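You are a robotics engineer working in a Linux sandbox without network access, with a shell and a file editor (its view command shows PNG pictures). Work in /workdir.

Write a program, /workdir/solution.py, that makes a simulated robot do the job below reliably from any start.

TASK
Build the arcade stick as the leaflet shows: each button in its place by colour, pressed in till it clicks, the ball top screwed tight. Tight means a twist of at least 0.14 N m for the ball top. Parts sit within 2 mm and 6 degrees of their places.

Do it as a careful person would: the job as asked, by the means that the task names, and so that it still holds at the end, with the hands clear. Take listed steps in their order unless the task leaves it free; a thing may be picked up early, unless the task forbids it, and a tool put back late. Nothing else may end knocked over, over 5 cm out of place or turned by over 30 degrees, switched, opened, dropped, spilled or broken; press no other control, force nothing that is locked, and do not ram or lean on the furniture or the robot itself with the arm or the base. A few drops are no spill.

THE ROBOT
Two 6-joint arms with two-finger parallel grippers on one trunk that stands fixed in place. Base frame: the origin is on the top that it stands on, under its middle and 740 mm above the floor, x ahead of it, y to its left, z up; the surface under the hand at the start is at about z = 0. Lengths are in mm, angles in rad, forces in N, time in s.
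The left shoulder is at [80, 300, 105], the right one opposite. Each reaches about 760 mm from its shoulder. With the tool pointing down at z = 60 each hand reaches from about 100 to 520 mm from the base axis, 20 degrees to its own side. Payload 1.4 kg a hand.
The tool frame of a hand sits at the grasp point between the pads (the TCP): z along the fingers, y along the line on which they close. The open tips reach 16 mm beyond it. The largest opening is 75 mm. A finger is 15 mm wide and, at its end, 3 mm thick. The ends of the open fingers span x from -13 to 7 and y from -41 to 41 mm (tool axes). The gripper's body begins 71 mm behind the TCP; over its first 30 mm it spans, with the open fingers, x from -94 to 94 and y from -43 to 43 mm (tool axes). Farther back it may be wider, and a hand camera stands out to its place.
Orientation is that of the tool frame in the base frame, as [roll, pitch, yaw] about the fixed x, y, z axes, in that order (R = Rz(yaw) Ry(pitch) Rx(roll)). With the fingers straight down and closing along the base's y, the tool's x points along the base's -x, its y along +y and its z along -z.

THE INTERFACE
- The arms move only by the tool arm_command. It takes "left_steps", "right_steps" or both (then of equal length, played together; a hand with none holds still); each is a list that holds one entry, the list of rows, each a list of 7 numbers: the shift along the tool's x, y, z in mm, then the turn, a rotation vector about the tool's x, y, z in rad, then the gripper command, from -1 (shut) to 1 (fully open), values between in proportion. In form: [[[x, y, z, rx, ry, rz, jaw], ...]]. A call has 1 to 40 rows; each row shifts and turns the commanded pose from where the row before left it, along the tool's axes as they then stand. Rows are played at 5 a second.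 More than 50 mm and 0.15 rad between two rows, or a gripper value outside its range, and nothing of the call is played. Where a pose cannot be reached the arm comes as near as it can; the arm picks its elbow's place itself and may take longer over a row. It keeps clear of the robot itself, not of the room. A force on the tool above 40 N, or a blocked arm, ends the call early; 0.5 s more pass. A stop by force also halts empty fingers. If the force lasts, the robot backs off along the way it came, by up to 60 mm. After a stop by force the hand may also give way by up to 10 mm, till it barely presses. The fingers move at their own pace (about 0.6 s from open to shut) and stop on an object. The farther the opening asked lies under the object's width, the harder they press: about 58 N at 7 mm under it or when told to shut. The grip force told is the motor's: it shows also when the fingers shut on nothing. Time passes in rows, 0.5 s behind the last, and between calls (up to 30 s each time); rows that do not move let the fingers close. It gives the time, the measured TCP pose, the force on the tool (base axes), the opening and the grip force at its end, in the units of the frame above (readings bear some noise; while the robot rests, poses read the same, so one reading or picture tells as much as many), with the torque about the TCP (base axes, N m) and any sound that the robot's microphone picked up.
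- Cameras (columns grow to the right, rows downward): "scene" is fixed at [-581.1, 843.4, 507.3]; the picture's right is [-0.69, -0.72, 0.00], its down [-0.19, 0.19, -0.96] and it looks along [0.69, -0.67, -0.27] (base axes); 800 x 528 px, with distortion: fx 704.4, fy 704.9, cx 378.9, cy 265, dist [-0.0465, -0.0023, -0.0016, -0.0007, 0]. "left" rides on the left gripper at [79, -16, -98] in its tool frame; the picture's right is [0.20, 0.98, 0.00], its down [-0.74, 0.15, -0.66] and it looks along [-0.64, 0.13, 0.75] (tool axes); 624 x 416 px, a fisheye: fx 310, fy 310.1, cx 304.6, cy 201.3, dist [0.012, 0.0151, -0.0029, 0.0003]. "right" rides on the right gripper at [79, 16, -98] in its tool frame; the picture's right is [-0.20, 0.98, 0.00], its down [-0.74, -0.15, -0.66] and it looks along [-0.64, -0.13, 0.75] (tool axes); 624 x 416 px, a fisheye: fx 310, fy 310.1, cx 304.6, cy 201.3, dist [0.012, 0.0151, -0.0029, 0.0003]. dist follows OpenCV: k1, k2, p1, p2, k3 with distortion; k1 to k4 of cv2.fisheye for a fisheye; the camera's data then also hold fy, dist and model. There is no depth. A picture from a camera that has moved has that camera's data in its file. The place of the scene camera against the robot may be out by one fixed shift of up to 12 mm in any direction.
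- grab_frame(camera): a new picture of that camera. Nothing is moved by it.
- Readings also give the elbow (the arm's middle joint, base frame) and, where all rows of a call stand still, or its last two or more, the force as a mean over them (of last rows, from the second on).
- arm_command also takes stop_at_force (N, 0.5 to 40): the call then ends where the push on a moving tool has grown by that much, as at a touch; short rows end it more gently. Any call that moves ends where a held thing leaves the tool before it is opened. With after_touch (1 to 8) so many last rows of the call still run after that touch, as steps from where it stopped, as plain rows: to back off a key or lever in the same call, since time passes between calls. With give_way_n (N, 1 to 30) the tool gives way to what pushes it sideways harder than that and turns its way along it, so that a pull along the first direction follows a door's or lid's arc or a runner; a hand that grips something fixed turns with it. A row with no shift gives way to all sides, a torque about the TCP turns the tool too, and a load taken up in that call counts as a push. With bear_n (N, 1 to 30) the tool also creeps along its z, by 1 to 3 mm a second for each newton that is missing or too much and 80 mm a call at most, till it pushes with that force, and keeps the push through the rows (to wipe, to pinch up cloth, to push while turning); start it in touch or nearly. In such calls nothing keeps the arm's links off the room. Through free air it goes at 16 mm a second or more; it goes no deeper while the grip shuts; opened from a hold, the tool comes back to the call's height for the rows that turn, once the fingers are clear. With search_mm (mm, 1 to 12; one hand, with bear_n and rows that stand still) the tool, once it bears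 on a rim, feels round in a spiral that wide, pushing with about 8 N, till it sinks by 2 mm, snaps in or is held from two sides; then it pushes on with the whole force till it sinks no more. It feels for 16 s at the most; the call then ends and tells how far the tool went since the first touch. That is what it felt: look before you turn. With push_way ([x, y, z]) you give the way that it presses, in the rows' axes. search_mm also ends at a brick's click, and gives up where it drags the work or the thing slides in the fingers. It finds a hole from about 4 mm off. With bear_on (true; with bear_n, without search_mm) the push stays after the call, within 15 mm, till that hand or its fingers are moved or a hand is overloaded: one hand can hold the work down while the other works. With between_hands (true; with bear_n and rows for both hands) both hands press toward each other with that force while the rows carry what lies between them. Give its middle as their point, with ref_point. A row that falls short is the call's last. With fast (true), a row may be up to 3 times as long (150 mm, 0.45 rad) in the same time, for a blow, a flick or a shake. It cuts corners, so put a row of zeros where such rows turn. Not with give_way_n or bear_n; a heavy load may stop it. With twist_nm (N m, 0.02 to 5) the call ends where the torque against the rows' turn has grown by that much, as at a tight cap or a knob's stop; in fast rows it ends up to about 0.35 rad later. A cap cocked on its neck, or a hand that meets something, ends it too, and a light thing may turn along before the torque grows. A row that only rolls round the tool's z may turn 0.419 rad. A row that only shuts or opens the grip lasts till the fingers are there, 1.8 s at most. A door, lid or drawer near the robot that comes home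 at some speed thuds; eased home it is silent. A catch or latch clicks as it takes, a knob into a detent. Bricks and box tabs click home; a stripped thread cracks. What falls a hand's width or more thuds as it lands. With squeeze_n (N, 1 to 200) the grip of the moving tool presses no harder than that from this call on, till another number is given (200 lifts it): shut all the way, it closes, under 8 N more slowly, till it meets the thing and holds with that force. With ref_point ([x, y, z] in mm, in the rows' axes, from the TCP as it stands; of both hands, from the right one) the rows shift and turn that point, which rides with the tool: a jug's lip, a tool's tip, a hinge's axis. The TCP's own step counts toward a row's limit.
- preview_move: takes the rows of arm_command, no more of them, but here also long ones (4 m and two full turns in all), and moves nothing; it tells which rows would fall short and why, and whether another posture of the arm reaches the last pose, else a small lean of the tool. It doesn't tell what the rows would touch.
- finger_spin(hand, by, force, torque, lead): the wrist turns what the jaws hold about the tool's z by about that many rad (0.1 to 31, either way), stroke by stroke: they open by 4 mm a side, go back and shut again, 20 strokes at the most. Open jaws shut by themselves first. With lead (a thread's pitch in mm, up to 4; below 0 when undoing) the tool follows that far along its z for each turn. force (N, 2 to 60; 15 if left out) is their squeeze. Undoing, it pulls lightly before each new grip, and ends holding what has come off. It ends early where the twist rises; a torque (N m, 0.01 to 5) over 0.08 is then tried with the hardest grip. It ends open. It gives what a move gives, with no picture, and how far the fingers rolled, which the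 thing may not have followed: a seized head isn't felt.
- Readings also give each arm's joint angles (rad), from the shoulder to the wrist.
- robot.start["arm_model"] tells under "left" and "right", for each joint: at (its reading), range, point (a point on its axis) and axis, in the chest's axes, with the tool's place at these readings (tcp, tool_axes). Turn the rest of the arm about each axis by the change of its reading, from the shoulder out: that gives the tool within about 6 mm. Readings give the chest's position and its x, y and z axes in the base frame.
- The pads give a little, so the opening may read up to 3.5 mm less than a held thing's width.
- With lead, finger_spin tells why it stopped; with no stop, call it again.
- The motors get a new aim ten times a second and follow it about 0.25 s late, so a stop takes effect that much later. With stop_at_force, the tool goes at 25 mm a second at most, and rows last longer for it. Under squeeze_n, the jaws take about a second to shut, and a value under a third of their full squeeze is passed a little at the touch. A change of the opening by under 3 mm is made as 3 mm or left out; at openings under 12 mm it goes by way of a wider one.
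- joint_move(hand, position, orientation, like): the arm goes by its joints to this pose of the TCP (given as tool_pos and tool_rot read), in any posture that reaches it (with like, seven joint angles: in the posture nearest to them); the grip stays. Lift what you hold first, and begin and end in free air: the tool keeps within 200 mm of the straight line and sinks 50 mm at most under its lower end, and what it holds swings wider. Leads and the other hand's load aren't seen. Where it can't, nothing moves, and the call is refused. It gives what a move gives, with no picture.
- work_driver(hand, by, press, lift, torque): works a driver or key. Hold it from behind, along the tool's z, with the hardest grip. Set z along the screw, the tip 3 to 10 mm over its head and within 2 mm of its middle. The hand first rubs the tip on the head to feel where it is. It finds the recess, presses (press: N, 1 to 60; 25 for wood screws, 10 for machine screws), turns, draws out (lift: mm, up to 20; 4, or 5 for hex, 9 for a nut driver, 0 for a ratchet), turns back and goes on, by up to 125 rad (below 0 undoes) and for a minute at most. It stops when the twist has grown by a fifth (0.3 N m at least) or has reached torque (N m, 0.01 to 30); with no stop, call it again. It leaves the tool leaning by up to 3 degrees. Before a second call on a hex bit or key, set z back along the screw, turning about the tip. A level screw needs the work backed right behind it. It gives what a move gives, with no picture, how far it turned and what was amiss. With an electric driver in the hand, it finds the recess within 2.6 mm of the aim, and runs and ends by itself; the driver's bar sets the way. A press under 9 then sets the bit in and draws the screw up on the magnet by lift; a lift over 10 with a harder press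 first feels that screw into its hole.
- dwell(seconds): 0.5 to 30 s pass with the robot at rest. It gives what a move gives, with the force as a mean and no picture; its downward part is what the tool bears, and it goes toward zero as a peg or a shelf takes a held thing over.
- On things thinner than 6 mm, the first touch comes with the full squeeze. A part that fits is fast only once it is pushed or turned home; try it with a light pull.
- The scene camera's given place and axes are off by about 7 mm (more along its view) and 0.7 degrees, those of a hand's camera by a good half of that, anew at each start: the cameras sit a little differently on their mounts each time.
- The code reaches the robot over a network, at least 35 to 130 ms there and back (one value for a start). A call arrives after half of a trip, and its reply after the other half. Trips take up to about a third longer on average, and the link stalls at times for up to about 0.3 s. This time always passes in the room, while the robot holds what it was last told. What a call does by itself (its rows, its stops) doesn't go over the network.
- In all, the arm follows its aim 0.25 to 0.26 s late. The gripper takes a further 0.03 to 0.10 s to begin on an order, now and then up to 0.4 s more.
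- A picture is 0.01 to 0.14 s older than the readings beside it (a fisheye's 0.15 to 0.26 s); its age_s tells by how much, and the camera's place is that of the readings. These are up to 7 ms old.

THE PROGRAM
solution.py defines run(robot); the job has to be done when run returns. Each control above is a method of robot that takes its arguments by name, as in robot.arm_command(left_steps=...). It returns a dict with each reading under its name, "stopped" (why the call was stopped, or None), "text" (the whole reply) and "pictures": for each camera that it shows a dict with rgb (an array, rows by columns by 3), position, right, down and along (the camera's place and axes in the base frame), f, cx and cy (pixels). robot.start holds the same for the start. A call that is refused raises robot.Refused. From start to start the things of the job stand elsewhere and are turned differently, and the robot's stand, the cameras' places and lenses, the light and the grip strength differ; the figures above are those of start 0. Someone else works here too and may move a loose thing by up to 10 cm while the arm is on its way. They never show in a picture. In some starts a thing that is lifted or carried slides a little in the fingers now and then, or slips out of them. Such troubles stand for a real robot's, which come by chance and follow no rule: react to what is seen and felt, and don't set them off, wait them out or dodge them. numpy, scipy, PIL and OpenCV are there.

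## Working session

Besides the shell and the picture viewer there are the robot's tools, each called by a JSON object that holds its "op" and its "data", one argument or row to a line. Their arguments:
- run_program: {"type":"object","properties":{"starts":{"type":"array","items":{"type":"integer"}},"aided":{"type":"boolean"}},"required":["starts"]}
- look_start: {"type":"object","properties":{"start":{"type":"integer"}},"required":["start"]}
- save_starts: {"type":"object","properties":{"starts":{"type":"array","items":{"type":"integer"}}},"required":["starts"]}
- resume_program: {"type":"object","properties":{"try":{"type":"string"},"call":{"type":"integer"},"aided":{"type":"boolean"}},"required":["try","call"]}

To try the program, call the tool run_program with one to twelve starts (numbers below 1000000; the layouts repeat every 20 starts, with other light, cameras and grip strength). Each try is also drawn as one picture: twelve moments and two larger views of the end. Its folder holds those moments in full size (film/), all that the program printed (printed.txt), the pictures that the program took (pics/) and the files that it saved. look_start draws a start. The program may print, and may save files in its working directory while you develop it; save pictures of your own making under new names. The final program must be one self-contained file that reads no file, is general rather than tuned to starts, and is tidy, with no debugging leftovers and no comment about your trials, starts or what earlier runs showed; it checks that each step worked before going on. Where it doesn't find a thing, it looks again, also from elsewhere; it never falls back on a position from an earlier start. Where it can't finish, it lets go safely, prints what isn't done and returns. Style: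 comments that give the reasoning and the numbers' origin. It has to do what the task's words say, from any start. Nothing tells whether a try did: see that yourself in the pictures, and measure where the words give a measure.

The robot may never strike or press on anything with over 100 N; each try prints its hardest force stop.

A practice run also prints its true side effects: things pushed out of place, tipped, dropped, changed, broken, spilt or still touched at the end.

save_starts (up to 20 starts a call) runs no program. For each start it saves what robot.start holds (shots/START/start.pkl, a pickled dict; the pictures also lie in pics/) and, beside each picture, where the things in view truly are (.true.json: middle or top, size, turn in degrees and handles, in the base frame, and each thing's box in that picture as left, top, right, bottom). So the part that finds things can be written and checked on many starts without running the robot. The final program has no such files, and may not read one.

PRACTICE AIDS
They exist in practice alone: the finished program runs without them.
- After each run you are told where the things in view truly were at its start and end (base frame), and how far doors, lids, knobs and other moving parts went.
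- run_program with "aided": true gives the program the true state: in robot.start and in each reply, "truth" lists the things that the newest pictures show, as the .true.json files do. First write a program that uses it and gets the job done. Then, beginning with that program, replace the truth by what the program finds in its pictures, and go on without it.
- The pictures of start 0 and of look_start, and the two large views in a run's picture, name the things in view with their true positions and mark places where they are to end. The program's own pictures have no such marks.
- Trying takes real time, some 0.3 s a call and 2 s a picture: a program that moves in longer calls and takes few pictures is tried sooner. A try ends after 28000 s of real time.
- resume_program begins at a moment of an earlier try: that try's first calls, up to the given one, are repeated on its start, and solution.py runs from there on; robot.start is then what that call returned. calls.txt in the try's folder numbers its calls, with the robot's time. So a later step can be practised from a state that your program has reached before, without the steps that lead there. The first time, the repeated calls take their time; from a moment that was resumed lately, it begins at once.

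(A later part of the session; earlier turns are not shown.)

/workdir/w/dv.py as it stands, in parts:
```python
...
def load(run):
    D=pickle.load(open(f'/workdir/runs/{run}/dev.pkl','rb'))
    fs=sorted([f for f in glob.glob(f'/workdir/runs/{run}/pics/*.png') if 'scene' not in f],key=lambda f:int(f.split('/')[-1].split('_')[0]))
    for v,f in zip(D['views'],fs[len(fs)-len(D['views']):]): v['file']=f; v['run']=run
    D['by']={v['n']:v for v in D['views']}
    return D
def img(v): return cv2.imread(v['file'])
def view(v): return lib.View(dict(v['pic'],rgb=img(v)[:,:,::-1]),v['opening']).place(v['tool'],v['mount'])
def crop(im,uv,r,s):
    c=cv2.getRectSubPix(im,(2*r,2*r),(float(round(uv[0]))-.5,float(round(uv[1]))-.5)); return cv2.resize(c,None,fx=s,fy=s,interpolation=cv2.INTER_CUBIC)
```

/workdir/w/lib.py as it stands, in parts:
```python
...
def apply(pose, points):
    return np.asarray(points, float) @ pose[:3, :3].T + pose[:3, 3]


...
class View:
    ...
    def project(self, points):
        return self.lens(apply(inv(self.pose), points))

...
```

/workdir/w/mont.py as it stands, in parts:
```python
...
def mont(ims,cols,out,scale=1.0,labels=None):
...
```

```bash
cd /workdir && cat src/30_arm.py
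```

```text
# --------------------------------------------------------------------------------------------------
# The arm
# --------------------------------------------------------------------------------------------------
# Link sizes, reduced from robot.start["arm_model"]: a turning base, three pitch joints in one plane,
# a sideways wrist joint, and the roll, whose axis passes 44 mm in front of the TCP.
SHOULDER_OUT, UPPER_ARM, FOREARM, FOREARM_CRANK, WRIST_DROP = 20.0, 264.0, 252.2, 0.2402, 74.0
WRIST_TO_TCP = np.array([44.0, 0.0, 166.3])
FULL_OPENING = 75.0

# Corners of one finger in tool axes (y from its pad), triangulated from the hand cameras: the outer
# side from root to tip, the two ends of the tip, and the root of the sloping front edge.
FINGER = np.array([[5.5, 27.1, -58.6], [5.4, 7.6, -11.7], [5.1, 2.7, 16.3], [5.1, -0.5, 14.5],
                   [-10.1, -0.3, 11.6], [-67.0, 3.4, -52.6]])


class Trouble(Exception):
    """A step did not work; the text says what was seen or felt."""


class Arm:
    """One arm. Its motors' angles are read; its links lie off them by offsets and sag that are fitted here."""

    def __init__(self, robot, name):
        self.robot, self.name, self.reply = robot, name, robot.start
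        self.side = 1 if name == "left" else -1
        model = robot.start["arm_model"][name]
        self.base = np.array(model["point"][0]) * [1, 1, 0] + [0, 0, robot.start["chest position"][2]]
        limits = np.array(model["range"], float)[[0, 1, 3, 4, 5, 6]]
        limits[0] = np.sort(-self.side * limits[0])
        limits[4] -= np.pi / 2
        self.limits = limits
        self.errors = np.zeros(18)  # joint offsets, sag per N m, and the tool's own misplacement
        self.mount = np.eye(4)      # the camera in tool axes
        self.aim = self.read()      # motor angles from which the next rows are reckoned
        self.jaw = FULL_OPENING

    # ---- kinematics

    def chain(self, q):
        """The tool's pose, and each joint's axis and a point on it."""
        out, across = level(q[0]), level(q[0] + np.pi / 2)
        points = [self.base, self.base + SHOULDER_OUT * out]
        for length, lean in ((UPPER_ARM, q[1]), (FOREARM, q[1] + q[2] - FOREARM_CRANK), (WRIST_DROP, sum(q[1:4]))):
            points.append(points[-1] + length * (np.sin(lean) * out + np.cos(lean) * UP))
        wrist = rot(q[0] * UP) @ rot((sum(q[1:4]) - np.pi) * Y) @ rot(q[4] * X)
        tool = wrist @ rot(q[5] * UP) @ DOWNWARD
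        axes = [UP, across, across, across, wrist[:, 0], wrist[:, 2]]
        return frame(tool, points[-1] + tool @ WRIST_TO_TCP), np.array(axes), np.array(points + points[-1:])

    def solve(self, tool):
        """The joint angles for a tool pose, elbow up; NaN beyond the arm's length."""
        wrist = apply(tool, -WRIST_TO_TCP) - self.base
        turn = np.arctan2(wrist[1], wrist[0])
        m = rot(-turn * UP) @ tool[:3, :3] @ DOWNWARD
        pitch = np.arctan2(m[0, 2], m[2, 2])
        out = norm(wrist[:2]) - SHOULDER_OUT + WRIST_DROP * np.sin(pitch)
        up = wrist[2] + WRIST_DROP * np.cos(pitch)
        cosine = (out ** 2 + up ** 2 - UPPER_ARM ** 2 - FOREARM ** 2) / (2 * UPPER_ARM * FOREARM)
        if abs(cosine) > 1:
            return np.full(6, np.nan)
        bend = np.arccos(cosine)
        shoulder = np.arctan2(out, up) - np.arctan2(FOREARM * np.sin(bend), UPPER_ARM + FOREARM * cosine)
        elbow = bend + FOREARM_CRANK
        return np.array([turn, shoulder, elbow, np.pi + pitch - shoulder - elbow,
                         -np.arcsin(np.clip(m[1, 2], -1, 1)), np.arctan2(m[1, 0], m[1, 1])])

    def weight_torques(self, q):
        """N m that the arm's own weight puts on the joints. Rough masses do: the sag is fitted."""
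        tool, axes, points = self.chain(q)
        centres = np.array([(points[1] + points[2]) / 2, (points[2] + points[3]) / 2, points[4],
                            apply(tool, [-44, 0, -130]), apply(tool, [-35, 0, -80])])
        weights = np.array([14.5, 9.5, 4.5, 4.0, 7.0]) * (np.arange(5) >= np.arange(6)[:, None] - 1)
        levers = weights @ centres - weights.sum(1)[:, None] * points
        return (axes[:, 1] * levers[:, 0] - axes[:, 0] * levers[:, 1]) / 1000

    def true_tool(self, motors, errors=None):
        errors = self.errors if errors is None else errors
        links = motors + errors[:6] + errors[6:12] * self.weight_torques(motors)
        return self.chain(links)[0] @ twist(errors[12:])

    def motors_for(self, tool):
        links = self.solve(tool @ inv(twist(self.errors[12:])))
        if np.isnan(links[0]):
            return links
        return links - self.errors[:6] - self.errors[6:12] * self.weight_torques(links)

    def slack(self, motors):
        """How far the nearest joint is from its limit; the elbow also keeps off its stretched posture."""
        if np.isnan(motors[0]):
            return -1.0
        return min(np.min(motors - self.limits[:, 0]), np.min(self.limits[:, 1] - motors),
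                   motors[2] - FOREARM_CRANK - 0.35)

    def reaches(self, tool, slack=0.02):
        return self.slack(self.motors_for(tool)) > slack

    # ---- readings

    def reading(self, key):
        return np.array(self.reply[f"{self.name}_{key}"], float)

    def read_tool(self):
        return frame(Rotation.from_euler("xyz", self.reading("tool_rot")).as_matrix(), self.reading("tool_pos"))

    def read(self):
        return self.solve(self.read_tool())

    @property
    def tool(self):
        return self.true_tool(self.aim)

    @property
    def opening(self):
        return float(self.reading("gripper_width"))

    def look(self):
        picture = self.robot.grab_frame(camera=self.name)["pictures"][self.name]
        return View(picture, self.opening).place(self.tool, self.mount)

    def find_mount(self, picture):
        """The camera sits some mm off its given place; the outline of the open fingers tells where."""
        view = View(picture, self.opening)
        axes = Rotation.from_matrix(np.transpose([picture[k] for k in ("right", "down", "along")])).as_matrix()
        guess = inv(frame(axes, picture["position"])) @ self.read_tool()
        points, tangents, facing = [], [], []
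        for sign in (1, -1):
            corners = (FINGER + view.opening / 2 * Y) * [1, sign, 1]
            sides = [sign * Y, sign * Y, UP, -sign * Y, -sign * Y]
            for a, b, count, side in zip(corners, corners[1:], (12, 10, 2, 4, 14), sides):
                for share in np.linspace(0.12, 0.88, count) if count > 2 else (0.4, 0.6):
                    points.append(a + share * (b - a))
                    tangents.append(unit(b - a))
                    facing.append(side)
        edges = np.array(points), np.array(tangents), np.array(facing), brighter
        fit = Fit(view, lambda pose: edges, guess, [8] * 3 + [0.01] * 3, (16, 14, 10, 6, 4, 2, 2))
        self.mount = inv(fit.pose)
        return fit.share > 0.7

    # ---- motion

    def play(self, path, **options):
        """Play one row for each set of motor angles. Returns False if the call was stopped early."""
        for first in range(0, len(path), 40):
            piece = path[first:first + 40]
            poses = [self.chain(q)[0] for q in [self.aim, *piece]]
            jaw = 2 * self.jaw / FULL_OPENING - 1
            rows = [[*map(float, step_between(a, b)), jaw] for a, b in zip(poses, poses[1:])]
            self.reply = self.robot.arm_command(**{f"{self.name}_steps": [rows]}, **options)
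            if self.reply["stopped"] or "out of reach" in self.reply["text"]:
                self.aim = self.read()
                return False
            self.aim = piece[-1]
        return True

    def spaced(self, postures, pace):
        """Rows through the postures, straight in joint space, with at most `pace` mm of travel in each."""
        path, last = [], self.aim
        for q in postures:
            if self.slack(q) < -0.02:
                raise Trouble(f"a pose is out of the {self.name} arm's reach")
            poses = [self.chain(last + share * (q - last))[0] for share in np.linspace(0, 1, 5)]
            steps = np.array([step_between(a, b) for a, b in zip(poses, poses[1:])])
            # A turn counts as its arc at 330 mm, the ratio of a row's limits (50 mm, 0.15 rad).
            length = 4 * max(norm(steps[:, :3], axis=1).max(), 330 * norm(steps[:, 3:], axis=1).max())
            count = int(length / pace) + 1
            path += [last + (q - last) * (k + 1) / count for k in range(count)]
            last = q
        return path

    def line(self, tool, pace):
        """Rows along the straight line to a tool pose."""
        start = self.tool
        step = step_between(start, tool)
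        count = int(max(norm(step[:3]), 330 * norm(step[3:])) / pace) + 1
        shortfall = self.aim - self.motors_for(start)
        path = [self.motors_for(start @ twist(step * (k + 1) / count)) + shortfall for k in range(count)]
        if min(map(self.slack, path)) < -0.03:
            raise Trouble(f"a line leaves the {self.name} arm's reach")
        return path

    def slide(self, tool, pace=10.0, **options):
        return self.play(self.line(tool, pace), **options)

    def settle(self, tool):
        """Come down on a pose with every joint turning the way it turns in a further descent.

        Friction and play leave each joint up to 0.01 rad behind its command. Ending every approach
        alike makes that lag repeat, so what one picture shows can be corrected by the next approach.
        """
        goal = self.motors_for(tool)
        back = goal - self.motors_for(shifted(tool, -8 * UP))
        back[[0, 4, 5]] = 0.014, -0.024, 0.024
        back[1:4] = np.sign(back[1:4]) * np.maximum(np.abs(back[1:4]), [0.012, 0.016, 0.022])
        away = np.clip(goal + back, *self.limits.T)
        path = self.spaced([away], 25.0) + [goal + (away - goal) * share for share in (1, 0.6, 0.3, 0.12, 0, 0)]
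        if not self.play(path):
            raise Trouble(f"the {self.name} arm was stopped on its way")
        self.aim = self.read()

    def set_jaw(self, opening, squeeze=200):
        self.jaw = float(np.clip(opening, 0, FULL_OPENING))
        self.play([self.aim], squeeze_n=squeeze)
```

```bash
cd /workdir && cat src/40_case.py w/devhook.py w/expbase.py w/exp2.py w/dv.py w/mont.py w/cam.py
```

```text
# --------------------------------------------------------------------------------------------------
# The case. Its printed panel is the target by which the arms are calibrated and steered.
# --------------------------------------------------------------------------------------------------
# Case axes: origin in the middle of the panel's face, x away from the player, y to the player's left.
# All sizes were measured on rectified pictures of the kit.
PANEL_HEIGHT = 56.0
PANEL_HALF = np.array([95.0, 145.0])
HOLES = np.array([[66, 22, 0], [66, -16, 0],                                     # small ones
                  [4, 4, 0], [17, -33, 0], [17, -70, 0], [10, -107, 0],          # far row from the left
                  [-37, 4, 0], [-24, -33, 0], [-24, -70, 0], [-31, -107, 0]], float)  # near row
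HOLE_RADII = np.array([12.0] * 2 + [15.0] * 8)
RING_WIDTH = 3.4  # the white ring printed round each hole
SHAFT = np.array([-4.0, 88.0, 0.0])
SHAFT_RING = (25.2, 27.5)
WHITE_STRIPE = np.array([[-75.3, 140, 0], [-75.3, 61.5, 0], [-84.7, 26.7, 0], [-84.7, -125, 0]], float)
STRIPE_WIDTH = 3.35
PLAN_CELL = 2.5  # mm a pixel in the plan view that is searched for the rings


def panel_print():
    """Points, tangents and bright sides of the white print's edges, and the hole that each one rims."""
    points, facing, rim_of = [], [], []
    rings = [(hole, r, r + RING_WIDTH, 28) for hole, r in zip(HOLES, HOLE_RADII)] + [(SHAFT, *SHAFT_RING, 48)]
    for k, (centre, inner, outer, count) in enumerate(rings):
        points += [centre + inner * circle(count), centre + outer * circle(count)]
        facing += [circle(count), -circle(count)]
        rim_of += [k] * count + [-1] * count
    for a, b in zip(WHITE_STRIPE, WHITE_STRIPE[1:]):
        middle = np.linspace(a, b, int(norm(b - a) / 5))[1:-1]
        for side in np.cross(unit(b - a), UP) * [[1], [-1]]:
            points.append(middle - side * STRIPE_WIDTH / 2)
            facing.append(np.tile(side, (len(middle), 1)))
            rim_of += [-1] * len(middle)
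    return np.vstack(points), np.vstack(facing), np.array(rim_of)


def panel_outline():
    """Points along the panel's four sides, short of the rounded corners, and their outward directions."""
    points, facing = [], []
    for out in np.round(circle(4)):
        along = np.cross(UP, out)
        half = np.abs(along[:2]) @ PANEL_HALF - 12
        for offset in np.arange(-half, half, 6.0):
            points.append(out * np.r_[PANEL_HALF, 0] + offset * along)
            facing.append(out)
    return np.array(points), np.array(facing)


def ring_patterns():
    """The rings as thin bright ridges in a plan view, at every five degrees of the case's turn."""
    span = np.arange(-140, 140.1, PLAN_CELL)
    patch = np.stack(np.meshgrid(span, span, indexing="ij"), -1)
    for turn in np.radians(np.arange(-180, 180, 5)):
        pattern = np.zeros(patch.shape[:2], np.float32)
        for centre, radius in zip([*HOLES, SHAFT], [*(HOLE_RADII + RING_WIDTH / 2), np.mean(SHAFT_RING)]):
            off = (norm(patch - (rot(turn * UP) @ centre)[:2], axis=-1) - radius) / 3.5
            pattern += (1 - off ** 2) * np.exp(-off ** 2 / 2)
        yield turn, pattern


PRINT, OUTLINE, RING_PATTERNS = panel_print(), panel_outline(), list(ring_patterns())


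def finger_mask(view, grow=3):
    """The pixels that the hand's own fingers and body cover."""
    mask = np.zeros(view.rgb.shape[:2], np.uint8)
    for sign in (1, -1):
        corners = apply(view.tool, (np.vstack([FINGER, [5.5, 3.4, -58.6]]) + view.opening / 2 * Y) * [1, sign, 1])
        for face in ([0, 1, 2, 3, 6], [3, 4, 5, 6]):
            ring = np.vstack([np.linspace(corners[a], corners[b], 6) for a, b in zip(face, np.roll(face, -1))])
            cv2.fillPoly(mask, [np.round(view.project(ring)).astype(np.int32)], 1)
        roots = view.project(corners[[0, 5, 6]])
        feet = np.vstack([roots + [-25, 110], roots + [25, 110]])
        cv2.fillConvexPoly(mask, cv2.convexHull(np.vstack([roots, feet]).astype(np.int32)), 1)
    mask[int(view.project(apply(view.tool, [-67, 0, -53]))[1]):] = 1
    return cv2.dilate(mask, np.ones((2 * grow + 1,) * 2, np.uint8))


def covered(mask, pixels):
    columns, rows = np.clip(np.round(pixels).astype(int), 0, np.array(mask.shape[::-1]) - 1).T
    return mask[rows, columns] > 0


class Case:
    def __init__(self):
        self.pose = None
        self.filled = set()  # holes that have a button in them

    def fit(self, view, pose, spread, reaches, hidden=None):
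        """Fit the panel, taken to lie at `pose`; the result's `tool` is where the tool then truly is."""
        mask = finger_mask(view) if hidden is None else hidden
        # The arm errs mostly by a turn about its fingertips, so the fit turns about them too.
        pivot = apply(inv(pose), view.tool[:3, 3])

        def edges(placed):
            eye = inv(placed)[:3, 3] + pivot
            points, facing, rim_of = PRINT
            keep = ~np.isin(rim_of, list(self.filled))
            for k in self.filled:  # a seated button stands 7 mm proud and hides what lies behind it
                for height in (3, 7):
                    passing = points + (eye - points) * height / eye[2]
                    keep &= norm((passing - HOLES[k])[:, :2], axis=1) > HOLE_RADII[k] + 4.5 - height * 0.8
            # Only a side that faces away from the camera shows the panel's own edge against the table.
            far = np.sum((OUTLINE[0] - eye) * OUTLINE[1], 1) > 20
            printed = np.arange(keep.sum() + far.sum()) < keep.sum()
            points = np.vstack([points[keep], OUTLINE[0][far]]) - pivot
            facing = np.vstack([facing[keep], OUTLINE[1][far]])
            pixels = view.lens(apply(placed, points))
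            wide = norm(view.lens(apply(placed, points + facing)) - pixels, axis=1) > 0.55
            use = view.inside(pixels) & ~covered(mask, pixels) & (wide | ~printed)
            return (points[use], np.cross(facing[use], UP), facing[use],
                    lambda a, b: np.where(printed[use, None], whiter(a, b), brighter(a, b)))

        fit = Fit(view, edges, inv(view.pose) @ pose @ frame(place=pivot), spread, reaches)
        fit.case = view.pose @ fit.pose @ frame(place=-pivot)
        fit.tool = pose @ inv(fit.case) @ view.tool
        return fit

    def search(self, view):
        """Look for the pattern of rings anywhere and at any turn; returns a good fit, or None."""
        xs, ys = np.arange(0, 720, PLAN_CELL), np.arange(-480, 480, PLAN_CELL)
        grid = np.stack([*np.meshgrid(xs, ys, indexing="ij"), np.full((len(xs), len(ys)), PANEL_HEIGHT)], -1)
        pivot = frame(place=view.tool[:3, 3])
        for lean in (0, 0.05, -0.05, 0.1, -0.1):  # an uncalibrated camera's nod stretches the plan view
            nod = pivot @ frame(rot(lean * view.pose[:3, 0])) @ inv(pivot)
            pixels = view.project(apply(nod, grid))
            plan = sample(np.log(view.rgb.min(2) + 15), pixels)
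            plan = ((plan - cv2.GaussianBlur(plan, (0, 0), 3)) * view.inside(pixels)).astype(np.float32)
            guesses = []
            for turn, pattern in RING_PATTERNS:
                _, score, _, (j, i) = cv2.minMaxLoc(cv2.matchTemplate(plan, pattern, cv2.TM_CCORR))
                guesses.append((score, turn, xs[i + len(pattern) // 2], ys[j + len(pattern) // 2]))
            fits = [self.fit(view, nod @ frame(rot(turn * UP), [x, y, PANEL_HEIGHT]), [15] * 3 + [0.08] * 3,
                             (10, 10, 8, 6, 4, 3, 2, 2)) for _, turn, x, y in sorted(guesses)[-3:]]
            best = max(fits, key=lambda fit: fit.found)
            if best.found > 150 and best.share > 0.7:
                return best
        return None


def calibrate(arms, case, sightings):
    """Fit the arms' errors and the case's place to the tool poses seen against the panel.

    Each sighting holds an arm, its motor angles, the tool's pose in case axes and that pose's covariance.
    """
    # What the errors may be: the task tells of 2 to 6 degrees, which lie mostly in the light wrist joints.
    spread = np.r_[0.006, 0.012, 0.025, 0.05, 0.05, 0.05, 1e-6, 0.002, 0.004, 0.015, 0.015, 0.005,
                   [1.5] * 3, [0.006] * 3]
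    prior = np.r_[np.tile(1 / spread, len(arms)), 0, 0, 0]
    heading = np.arctan2(case.pose[1, 0], case.pose[0, 0])
    values = np.r_[np.concatenate([arm.errors for arm in arms]), case.pose[:2, 3], heading]

    def case_pose(v):
        return frame(rot(v[-1] * UP), [v[-3], v[-2], PANEL_HEIGHT])

    for _ in range(4):
        normal, pull = np.diag(prior ** 2), prior ** 2 * values
        for arm, motors, seen, covariance in sightings:
            own = np.r_[18 * arms.index(arm) + np.arange(18), -3, -2, -1]

            def miss(v):
                return step_between(case_pose(v) @ seen, arm.true_tool(motors, v[:18]))

            now = miss(values[own])
            slope = np.stack([miss(values[own] + d) - now for d in 1e-5 * np.eye(21)], 1) / 1e-5
            # Play in the joints and the readings' noise add about 0.7 mm and 0.15 degrees to each sighting.
            weight = inv(covariance + np.diag(np.r_[[0.7] * 3, [0.0026] * 3] ** 2))
            normal[np.ix_(own, own)] += slope.T @ weight @ slope
            pull[own] += slope.T @ weight @ now
        values = values - np.linalg.solve(normal, pull)
    for k, arm in enumerate(arms):
        arm.errors = values[18 * k:18 * k + 18]
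    case.pose = case_pose(values)
# ---- development only
import pickle as _pk, time as _tm, builtins as _bi, traceback as _tb
np.set_printoptions(precision=2,suppress=True,linewidth=200)
_LOGF=open('dev.txt','w'); _T0=_tm.time(); _N=[0]; _VIEWS=[]
def log(*a):
    _bi.print(f'[{_N[0]} {_tm.time()-_T0:.0f}s]',*a,file=_LOGF,flush=True)
class Spy:
    def __init__(s,r): s.r=r; s.start=r.start; s.Refused=r.Refused; s.truth=r.start.get('truth'); s.pic=None; s.calls=[]; s.loud=False
    def __getattr__(s,n):
        def f(**k):
            r=getattr(s.r,n)(**k); _N[0]+=1
            if r.get('truth'): s.truth=r['truth']
            if n=='grab_frame': s.pic=r['pictures'][k['camera']]
            else:
                s.calls.append((_N[0],n,k,{a:b for a,b in r.items() if a not in('pictures','truth')}))
                extra=[l for l in r['text'].split('\n') if not l.startswith(('left_','right_','time','chest','head','left joints','right joints'))]
                h='left' if 'left_steps' in k or k.get('hand')=='left' else 'right'
                if extra or r.get('stopped') or s.loud: log('   >',n,{a:b for a,b in k.items() if 'steps' not in a},r.get(h+'_tool_pos'),'F',r.get(h+'_wrist_force'),'M',r.get(h+'_moment'),'w',r.get(h+'_gripper_width'),r.get(h+'_grasp_force'),extra,r.get('stopped') or '')
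            return r
        return f
_look=Arm.look
def _look2(self,*a,**k):
    v=_look(self,*a,**k); v.n=_N[0]
    _VIEWS.append(dict(n=_N[0],h=self.name,pic={a:b for a,b in self.robot.pic.items() if a!='rgb'},tool=v.tool,mount=self.mount,opening=v.opening,truth=self.robot.truth,motors=self.aim.copy(),errors=self.errors.copy(),where=[f.name for f in _tb.extract_stack()[-5:-1]],tag=getattr(self.robot,'tag',None)))
    return v
Arm.look=_look2
def dev_save(robot,**k): _pk.dump(dict(views=_VIEWS,calls=robot.calls,start={a:b for a,b in robot.start.items() if a!='pictures'},**k),open('dev.pkl','wb'))
def hand_pose(p,heading,pitch): return frame(rot(heading*UP)@rot(-pitch*Y)@DOWNWARD,p)
def bearing(arm,p): return np.arctan2(p[1]-arm.base[1],p[0]-arm.base[0])
def raised(arm,T,z):
    out=level(bearing(arm,T[:3,3])+np.pi/2)
    for lean in np.arange(0,0.9,0.05):
        U=frame(rot(-lean*out)@T[:3,:3],[T[0,3],T[1,3],max(z,T[2,3])])
        if arm.reaches(U,0.03): return U
def travel(arm,T,z=150):
    a=raised(arm,arm.tool,z); b=raised(arm,T,z)
    arm.play(arm.spaced([arm.motors_for(a),arm.motors_for(b)],40)); arm.settle(T)
def setup(robot,sweep=True):
    arms=[Arm(robot,h) for h in ('left','right')]; case=Case(); S=[]
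    def sight(a):
        v=a.look(); f=None
        if sum(x[0] is a for x in S)>0:
            f=case.fit(v,case.pose,[6]*3+[0.03]*3,(10,8,6,4,3,2,2))
            if f.found<150 or f.share<0.7: f=None
        if f is None and sum(x[0] is a for x in S)<3: f=case.search(v)
        log('sight',a.name,f and (f.found,f.share))
        if f:
            if case.pose is None: case.pose=f.case
            seen=inv(f.case)@v.tool; B=np.kron(np.eye(2),seen[:3,:3])
            S.append((a,a.aim,seen,B.T@inv(f.knowledge+np.eye(6)*1e-4)@B)); e=step_between(case.pose@seen,v.tool); calibrate(arms,case,S); log(e[:3],np.degrees(e[3:]),case.pose[:3,3])
    for a in arms: log(a.find_mount(robot.start['pictures'][a.name]))
    for a in arms: a.play(a.spaced([np.array([a.side*0.5,0.0,1.3,1.45,0,0])],40))
    for a in arms:
        robot.tag='survey'
        for t in (0.5,0.15,-0.2,-0.55,-0.9,-1.25):
            if not sweep and t>-0.5: continue
            q=np.array([a.side*t,0.08,1.35,1.48,a.side*0.35,-a.side*1.4])
            a.play(a.spaced([q,q,q],40)); a.aim=a.read(); log((a.tool@a.mount)[:3,2:].T); sight(a)
        robot.tag='calib'
        for dx,dy,z,dh,pitch in ((-60,0,140,0,0.3),(-20,-60,125,0.6,0.45),(-20,40,135,-0.6,0.2),(-80,20,140,0.3,0.1)):
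            p=apply(case.pose,[dx,dy*a.side-30+20*a.side,z-56]); T=raised(a,hand_pose(p,bearing(a,p)+dh*a.side,pitch),z+12)
            T=shifted(T,-12*UP); a.settle(T); sight(a)
        a.play(a.spaced([np.array([a.side*0.5,0.0,1.3,1.45,0,0])],40))
    return arms,case,sight
def run(robot):
    robot=Spy(robot)
    try:
        arms,case,sight=setup(robot)
        T={}
        for v in _VIEWS:
            for t in v['truth']: T[t['name'],tuple(t['centre'])]=t
        c=np.array([k[1] for k in T if 'case' in k[0]][0]); off=(case.pose[:3,3]-c)*[1,1,0]
        for a in arms:
            for (name,p),t in T.items():
                if not any(w in name for w in('button','sleeve','washer','ball')) or (p[1]-c[1])*a.side<0: continue
                p=np.array(p)+off
                robot.tag=(name,t)
                for dh,pitch,z in ((0,0.35,t['foot_top_z'][1]+35),(0.4*a.side,0.2,t['foot_top_z'][1]+25)):
                    if p[0]>470 and pitch<0.3: continue
                    U=hand_pose([p[0],p[1],max(z,58)],bearing(a,p)+dh,pitch)
                    if name=='shaft sleeve' and p[0]<250: U=hand_pose([p[0],p[1],z],bearing(a,p)-dh,pitch)
                    if a.reaches(shifted(U,10*UP)): travel(a,U,110); a.look()
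            if a.name=='left':
                robot.tag='shaft'
                p=apply(case.pose,SHAFT+[-10,10,62])
                for dh,pitch in ((0,0.1),(-0.6,0.4),(0.7,0.6)): travel(a,hand_pose(p,bearing(a,p)+dh,pitch),130); sight(a)
            a.play(a.spaced([a.motors_for(raised(a,a.tool,150)),np.array([a.side*0.5,0.0,1.3,1.45,0,0])],40))
    except Exception: log(_tb.format_exc()); print(_tb.format_exc())
    dev_save(robot,case=case.pose)
import pickle,cv2,numpy as np,glob
from mont import mont
import lib
np.set_printoptions(precision=2,suppress=True,linewidth=200)
def load(run):
    D=pickle.load(open(f'/workdir/runs/{run}/dev.pkl','rb'))
    fs=sorted([f for f in glob.glob(f'/workdir/runs/{run}/pics/*.png') if 'scene' not in f],key=lambda f:int(f.split('/')[-1].split('_')[0]))
    for v,f in zip(D['views'],fs[len(fs)-len(D['views']):]): v['file']=f; v['run']=run
    D['by']={v['n']:v for v in D['views']}
    return D
def img(v): return cv2.imread(v['file'])
def view(v): return lib.View(dict(v['pic'],rgb=img(v)[:,:,::-1]),v['opening']).place(v['tool'],v['mount'])
def crop(im,uv,r,s):
    c=cv2.getRectSubPix(im,(2*r,2*r),(float(round(uv[0]))-.5,float(round(uv[1]))-.5)); return cv2.resize(c,None,fx=s,fy=s,interpolation=cv2.INTER_CUBIC)
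import sys, cv2, numpy as np
def mont(ims,cols,out,scale=1.0,labels=None):
    L=[]
    h=max(i.shape[0] for i in ims); w=max(i.shape[1] for i in ims)
    for k,i in enumerate(ims):
        if i.ndim==2: i=cv2.cvtColor(i,cv2.COLOR_GRAY2BGR)
        c=np.zeros((h,w,3),np.uint8); c[:i.shape[0],:i.shape[1]]=i
        if scale!=1: c=cv2.resize(c,None,fx=scale,fy=scale,interpolation=cv2.INTER_CUBIC if scale>1 else cv2.INTER_AREA)
        if labels: cv2.putText(c,str(labels[k]),(3,14),0,0.5,(255,0,255),1)
        L.append(c)
    while len(L)%cols: L.append(L[0]*0)
    cv2.imwrite(out,np.vstack([np.hstack(L[i:i+cols]) for i in range(0,len(L),cols)]))
if __name__=='__main__':
    cols=int(sys.argv[1]); sc=float(sys.argv[2]); fs=sys.argv[3:]
    mont([cv2.imread(f) for f in fs],cols,'/workdir/w/a.png',sc,[f.split('/')[-1] for f in fs])
import numpy as np, cv2, pickle, json
def camR(p): return np.array([p['right'],p['down'],p['along']],float)
def proj(p,X):
    X=np.asarray(X,float); c=(X-np.array(p['position']))@camR(p).T
    return projc(p,c)
def projc(p,c):
    d=np.array(p['dist'])
    if p['model']=='fisheye':
        r=np.hypot(c[...,0],c[...,1]); th=np.arctan2(r,c[...,2]); t2=th*th
        td=th*(1+t2*(d[0]+t2*(d[1]+t2*(d[2]+t2*d[3]))))
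        s=td/np.maximum(r,1e-9); x=c[...,0]*s; y=c[...,1]*s
    else:
        a=c[...,0]/c[...,2]; b=c[...,1]/c[...,2]; r2=a*a+b*b
        k=1+r2*(d[0]+r2*(d[1]+r2*d[4]))
        x=a*k+2*d[2]*a*b+d[3]*(r2+2*a*a); y=b*k+d[2]*(r2+2*b*b)+2*d[3]*a*b
    return np.stack([p['f']*x+p['cx'],p['fy']*y+p['cy']],-1)
def start(s): return pickle.load(open(f'/workdir/shots/{s}/start.pkl','rb'))
def truth(s):
    T={}
    for c in ['scene','left','right']:
        for t in json.load(open(f'/workdir/shots/{s}/pics/000_{c}.true.json'))['things']:
            T[(t['name'],tuple(t['centre']))]=t
    return list(T.values())
def warp(p,O,U,V,w,h):
    u,v=np.meshgrid(np.arange(w),np.arange(h))
    X=np.array(O,float)+u[...,None]*np.array(U,float)+v[...,None]*np.array(V,float)
    m=proj(p,X).astype(np.float32)
    return cv2.remap(np.ascontiguousarray(p['rgb']),m[...,0],m[...,1],cv2.INTER_CUBIC)
```

```bash
cd /workdir; python3 -c "
import json
for t in json.load(open('shots/0/pics/000_scene.true.json'))['things']: print(t)
"; python3 -c "
import json
d=json.load(open('shots/0/pics/000_scene.true.json')); print({k:v for k,v in d.items() if k!='things'})"
```

```text
{'name': 'dust washer', 'centre': [245.0, 206.0, 12.0], 'size': [38.0, 38.0, 2.0], 'yaw': -90.0, 'tilt': 0, 'foot_top_z': [11.0, 13.0]}
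{'name': 'teal button', 'centre': [497.0, 108.0, 19.0], 'size': [32.0, 32.0, 32.0], 'yaw': -38.0, 'tilt': 14, 'foot_top_z': [-2.0, 40.0], 'box': [257, 314, 274, 333]}
{'name': 'yellow button', 'centre': [379.0, -302.0, 20.0], 'size': [32.0, 32.0, 32.0], 'yaw': 8.0, 'tilt': 0, 'foot_top_z': [4.0, 36.0], 'box': [440, 283, 455, 300]}
{'name': 'red button', 'centre': [320.0, 256.0, 20.0], 'size': [32.0, 32.0, 32.0], 'yaw': 73.0, 'tilt': 0, 'foot_top_z': [4.0, 36.0], 'box': [245, 360, 265, 384]}
{'name': 'purple button', 'centre': [305.0, -204.0, 20.0], 'size': [32.0, 32.0, 32.0], 'yaw': -90.0, 'tilt': 0, 'foot_top_z': [4.0, 36.0], 'box': [441, 301, 453, 319]}
{'name': 'red button', 'centre': [451.0, -229.0, 20.0], 'size': [32.0, 32.0, 32.0], 'yaw': -147.0, 'tilt': 0, 'foot_top_z': [4.0, 36.0], 'box': [395, 282, 409, 291]}
{'name': 'purple button', 'centre': [488.0, 242.0, 20.0], 'size': [32.0, 32.0, 32.0], 'yaw': 60.0, 'tilt': 0, 'foot_top_z': [4.0, 36.0], 'box': [199, 331, 218, 351]}
{'name': 'yellow button', 'centre': [240.0, -348.0, 18.0], 'size': [32.0, 32.0, 32.0], 'yaw': -6.0, 'tilt': 9, 'foot_top_z': [-1.0, 37.0], 'box': [503, 294, 517, 311]}
{'name': 'teal button', 'centre': [403.0, 187.0, 20.0], 'size': [32.0, 32.0, 32.0], 'yaw': 64.0, 'tilt': 0, 'foot_top_z': [4.0, 36.0], 'box': [251, 336, 270, 358]}
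{'name': 'small white button', 'centre': [388.0, 244.0, 20.0], 'size': [26.0, 26.0, 32.0], 'yaw': -18.0, 'tilt': 0, 'foot_top_z': [4.0, 36.0], 'box': [230, 347, 247, 368]}
{'name': 'small white button', 'centre': [547.0, -372.0, 16.0], 'size': [26.0, 26.0, 32.0], 'yaw': -42.0, 'tilt': 0, 'foot_top_z': [0.0, 32.0], 'box': [408, 264, 420, 278]}
{'name': 'ball top', 'centre': [370.0, -204.0, 21.0], 'size': [34.0, 34.0, 34.0], 'yaw': -90.0, 'tilt': 0, 'foot_top_z': [4.0, 38.0]}
{'name': 'microfibre cloth', 'centre': [335.0, 462.0, 15.0], 'corners': [[209.0, 452.0, 1.0], [357.0, 359.0, 1.0], [425.0, 506.0, 7.0], [215.0, 510.0, 1.0]], 'top_z': 50.0, 'own_corners': [[419.0, 430.0, 9.0], [357.0, 485.0, 1.0], [215.0, 510.0, 1.0], [357.0, 359.0, 1.0]], 'lies_open': 0.26, 'box': [80, 386, 202, 465]}
{'name': 'arcade stick case', 'centre': [350.0, -14.0, 48.0], 'size': [290.0, 190.0, 87.0], 'yaw': -90.0, 'tilt': 0, 'foot_top_z': [4.0, 91.0], 'box': [273, 283, 447, 362]}
{'name': 'arcade kit mat', 'centre': [350.0, -14.0, 7.0], 'size': [640.0, 280.0, 13.0], 'yaw': -90.0, 'tilt': 0, 'foot_top_z': [0.0, 13.0], 'box': [179, 284, 510, 414]}
{'name': 'arcade stick leaflet', 'centre': [625.0, -14.0, 133.0], 'size': [420.0, 193.0, 265.0], 'yaw': -90.0, 'tilt': 0, 'foot_top_z': [0.0, 265.0], 'box': [170, 170, 375, 339]}
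{'time_s': 0.0}
```

View /workdir/start0/pics/000_scene.png

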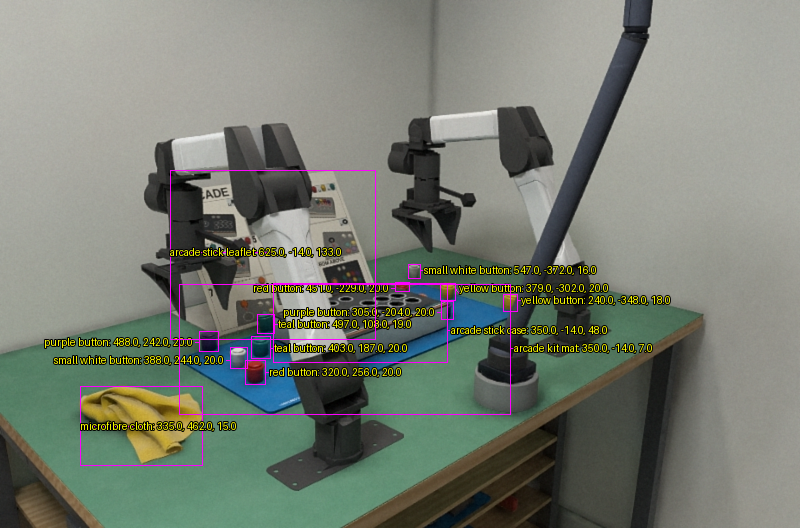

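```bash
cd /workdir/w && cat > b1.py <<'E'
from dv import *
for run in ('006_start0','006_start13','006_start10'):
    D=load(run)
    print(run,D['case'][:3,3] if 'case' in D else None)
    for v in D['views']:
        t=v['tag']
        print(v['n'],v['h'],t if isinstance(t,str) else (t[0],t[1]['centre'],t[1]['tilt']),v['tool'][:3,3])
E
python3 b1.py | grep -v -e survey -e calib
```

```text
006_start0 [350.32 -13.79  56.  ]
47 left ('shaft sleeve', [196.0, 156.0, 6.0], 90) [198.17 155.32  48.4 ]
50 left ('shaft sleeve', [196.0, 156.0, 6.0], 90) [195.61 155.25  38.12]
53 left ('dust washer', [245.0, 206.0, 12.0], 0) [244.99 204.9   57.94]
56 left ('dust washer', [245.0, 206.0, 12.0], 0) [245.52 204.07  59.49]
59 left ('teal button', [497.0, 108.0, 19.0], 14) [497.37 105.24  76.34]
62 left ('red button', [320.0, 256.0, 20.0], 0) [320.49 256.    71.4 ]
65 left ('red button', [320.0, 256.0, 20.0], 0) [320.42 255.97  60.58]
68 left ('purple button', [488.0, 242.0, 20.0], 0) [487.31 240.03  70.81]
71 left ('teal button', [403.0, 187.0, 20.0], 0) [404.15 187.46  71.94]
74 left ('teal button', [403.0, 187.0, 20.0], 0) [402.75 184.95  61.99]
77 left ('small white button', [388.0, 244.0, 20.0], 0) [388.81 243.76  70.93]
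80 left ('small white button', [388.0, 244.0, 20.0], 0) [388.25 243.21  60.44]
83 left shaft [334.3   84.03 116.19]
86 left shaft [335.81  84.01 118.65]
89 left shaft [335.42  82.43 117.55]
93 right ('yellow button', [379.0, -302.0, 20.0], 0) [ 377.24 -301.38   69.62]
96 right ('yellow button', [379.0, -302.0, 20.0], 0) [ 379.78 -303.05   62.29]
99 right ('purple button', [305.0, -204.0, 20.0], 0) [ 305.54 -204.58   70.12]
102 right ('purple button', [305.0, -204.0, 20.0], 0) [ 305.61 -205.9    61.46]
105 right ('red button', [451.0, -229.0, 20.0], 0) [ 450.88 -229.11   70.29]
108 right ('red button', [451.0, -229.0, 20.0], 0) [ 451.69 -230.66   61.75]
111 right ('yellow button', [240.0, -348.0, 18.0], 9) [ 237.63 -346.44   70.76]
114 right ('yellow button', [240.0, -348.0, 18.0], 9) [ 240.69 -349.37   61.64]
117 right ('small white button', [547.0, -372.0, 16.0], 0) [ 546.64 -374.8    67.36]
120 right ('ball top', [370.0, -204.0, 21.0], 0) [ 372.75 -204.87   73.67]
123 right ('ball top', [370.0, -204.0, 21.0], 0) [ 370.43 -204.63   63.25]
006_start13 [342.45  40.86  56.  ]
47 left ('shaft sleeve', [324.0, 203.0, 17.0], 0) [318.1  207.29  69.65]
50 left ('shaft sleeve', [324.0, 203.0, 17.0], 0) [313.38 208.57  63.62]
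53 left ('dust washer', [245.0, 256.0, 12.0], 0) [239.94 262.4   51.46]
56 left ('dust washer', [245.0, 256.0, 12.0], 0) [238.42 261.83  58.  ]
59 left ('teal button', [430.0, 226.0, 20.0], 0) [421.12 230.6   70.78]
62 left ('teal button', [430.0, 226.0, 20.0], 0) [421.97 231.64  61.63]
65 left ('red button', [261.0, 331.0, 20.0], 0) [254.11 337.77  70.6 ]
68 left ('red button', [261.0, 331.0, 20.0], 0) [254.21 336.42  61.34]
71 left ('purple button', [468.0, 304.0, 20.0], 0) [459.39 309.58  71.19]
74 left ('purple button', [468.0, 304.0, 20.0], 0) [460.87 310.28  60.56]
77 left ('teal button', [365.0, 226.0, 20.0], 0) [355.88 232.26  70.72]
80 left ('teal button', [365.0, 226.0, 20.0], 0) [357.59 232.25  60.78]
83 left ('small white button', [370.0, 320.0, 20.0], 0) [363.99 326.01  70.95]
86 left ('small white button', [370.0, 320.0, 20.0], 0) [361.86 325.28  61.15]
89 left shaft [323.66 139.82 117.6 ]
92 left shaft [325.99 139.63 116.99]
95 left shaft [326.41 139.59 117.86]
99 right ('yellow button', [370.0, -219.0, 20.0], 0) [ 360.54 -213.87   69.42]
102 right ('yellow button', [370.0, -219.0, 20.0], 0) [ 361.79 -212.9    61.41]
105 right ('purple button', [305.0, -154.0, 20.0], 0) [ 298.69 -147.55   70.84]
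108 right ('purple button', [305.0, -154.0, 20.0], 0) [ 296.1  -148.49   61.25]
111 right ('red button', [435.0, -154.0, 20.0], 0) [ 427.41 -148.44   70.7 ]
114 right ('red button', [435.0, -154.0, 20.0], 0) [ 428.12 -147.45   60.8 ]
117 right ('yellow button', [249.0, -248.0, 20.0], 0) [ 240.18 -242.49   69.03]
120 right ('yellow button', [249.0, -248.0, 20.0], 0) [ 240.76 -241.15   62.05]
123 right ('small white button', [421.0, -248.0, 20.0], 0) [ 413.28 -243.42   70.65]
126 right ('small white button', [421.0, -248.0, 20.0], 0) [ 413.71 -242.5    61.73]
129 right ('ball top', [370.0, -154.0, 21.0], 0) [ 362.82 -148.22   73.57]
132 right ('ball top', [370.0, -154.0, 21.0], 0) [ 363.1  -147.57   63.31]
006_start10 [363.58 -10.85  56.  ]
47 left ('shaft sleeve', [196.0, 152.0, 6.0], 90) [211.41 154.97  49.44]
50 left ('shaft sleeve', [196.0, 152.0, 6.0], 90) [209.81 153.43  40.03]
53 left ('dust washer', [245.0, 206.0, 12.0], 0) [258.82 208.23  58.76]
56 left ('dust washer', [245.0, 206.0, 12.0], 0) [258.43 207.81  58.88]
59 left ('teal button', [465.0, 166.0, 20.0], 0) [478.48 166.65  71.36]
62 left ('red button', [283.0, 290.0, 20.0], 0) [295.86 293.26  69.63]
65 left ('red button', [283.0, 290.0, 20.0], 0) [297.05 292.23  61.74]
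68 left ('purple button', [504.0, 247.0, 18.0], 9) [518.09 248.95  73.21]
71 left ('teal button', [385.0, 175.0, 20.0], 0) [397.9  178.18  69.62]
74 left ('teal button', [385.0, 175.0, 20.0], 0) [397.55 177.64  60.36]
77 left ('small white button', [385.0, 266.0, 20.0], 0) [400.75 267.99  71.95]
80 left ('small white button', [385.0, 266.0, 20.0], 0) [397.82 267.1   61.6 ]
83 left shaft [348.26  85.73 115.51]
86 left shaft [349.39  86.7  119.02]
89 left shaft [350.09  86.98 116.9 ]
93 right ('yellow button', [373.0, -312.0, 20.0], 0) [ 384.7  -309.48   70.08]
96 right ('yellow button', [373.0, -312.0, 20.0], 0) [ 387.52 -309.58   61.82]
99 right ('purple button', [305.0, -204.0, 20.0], 0) [ 318.53 -202.23   70.51]
102 right ('purple button', [305.0, -204.0, 20.0], 0) [ 318.81 -200.83   61.51]
105 right ('red button', [496.0, -233.0, 19.0], 15) [ 509.86 -231.64   75.2 ]
```

```bash
cd /workdir/w && cat > b2.py <<'E'
from dv import *
ims=[];lab=[]
for run,ns in (('006_start0',(50,56,65,80,96,114,123,86)),('006_start13',(62,86,126,95))):
    D=load(run)
    c=[t['centre'] for v in D['views'] for t in v['truth'] if 'case' in t['name']][0]
    off=(D['case'][:3,3]-c)*[1,1,0]
    for n in ns:
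        v=D['by'][n]; V=view(v)
        p=np.array(v['tag'][1]['centre'])+off if v['tag']!='shaft' else lib.apply(D['case'],lib.SHAFT+[0,0,15])
        ims.append(crop(img(v),V.project(p),60,3)); lab.append(n)
mont(ims,4,'a.png',1,lab)
E
python3 b2.py
```

```text
(no output)
```

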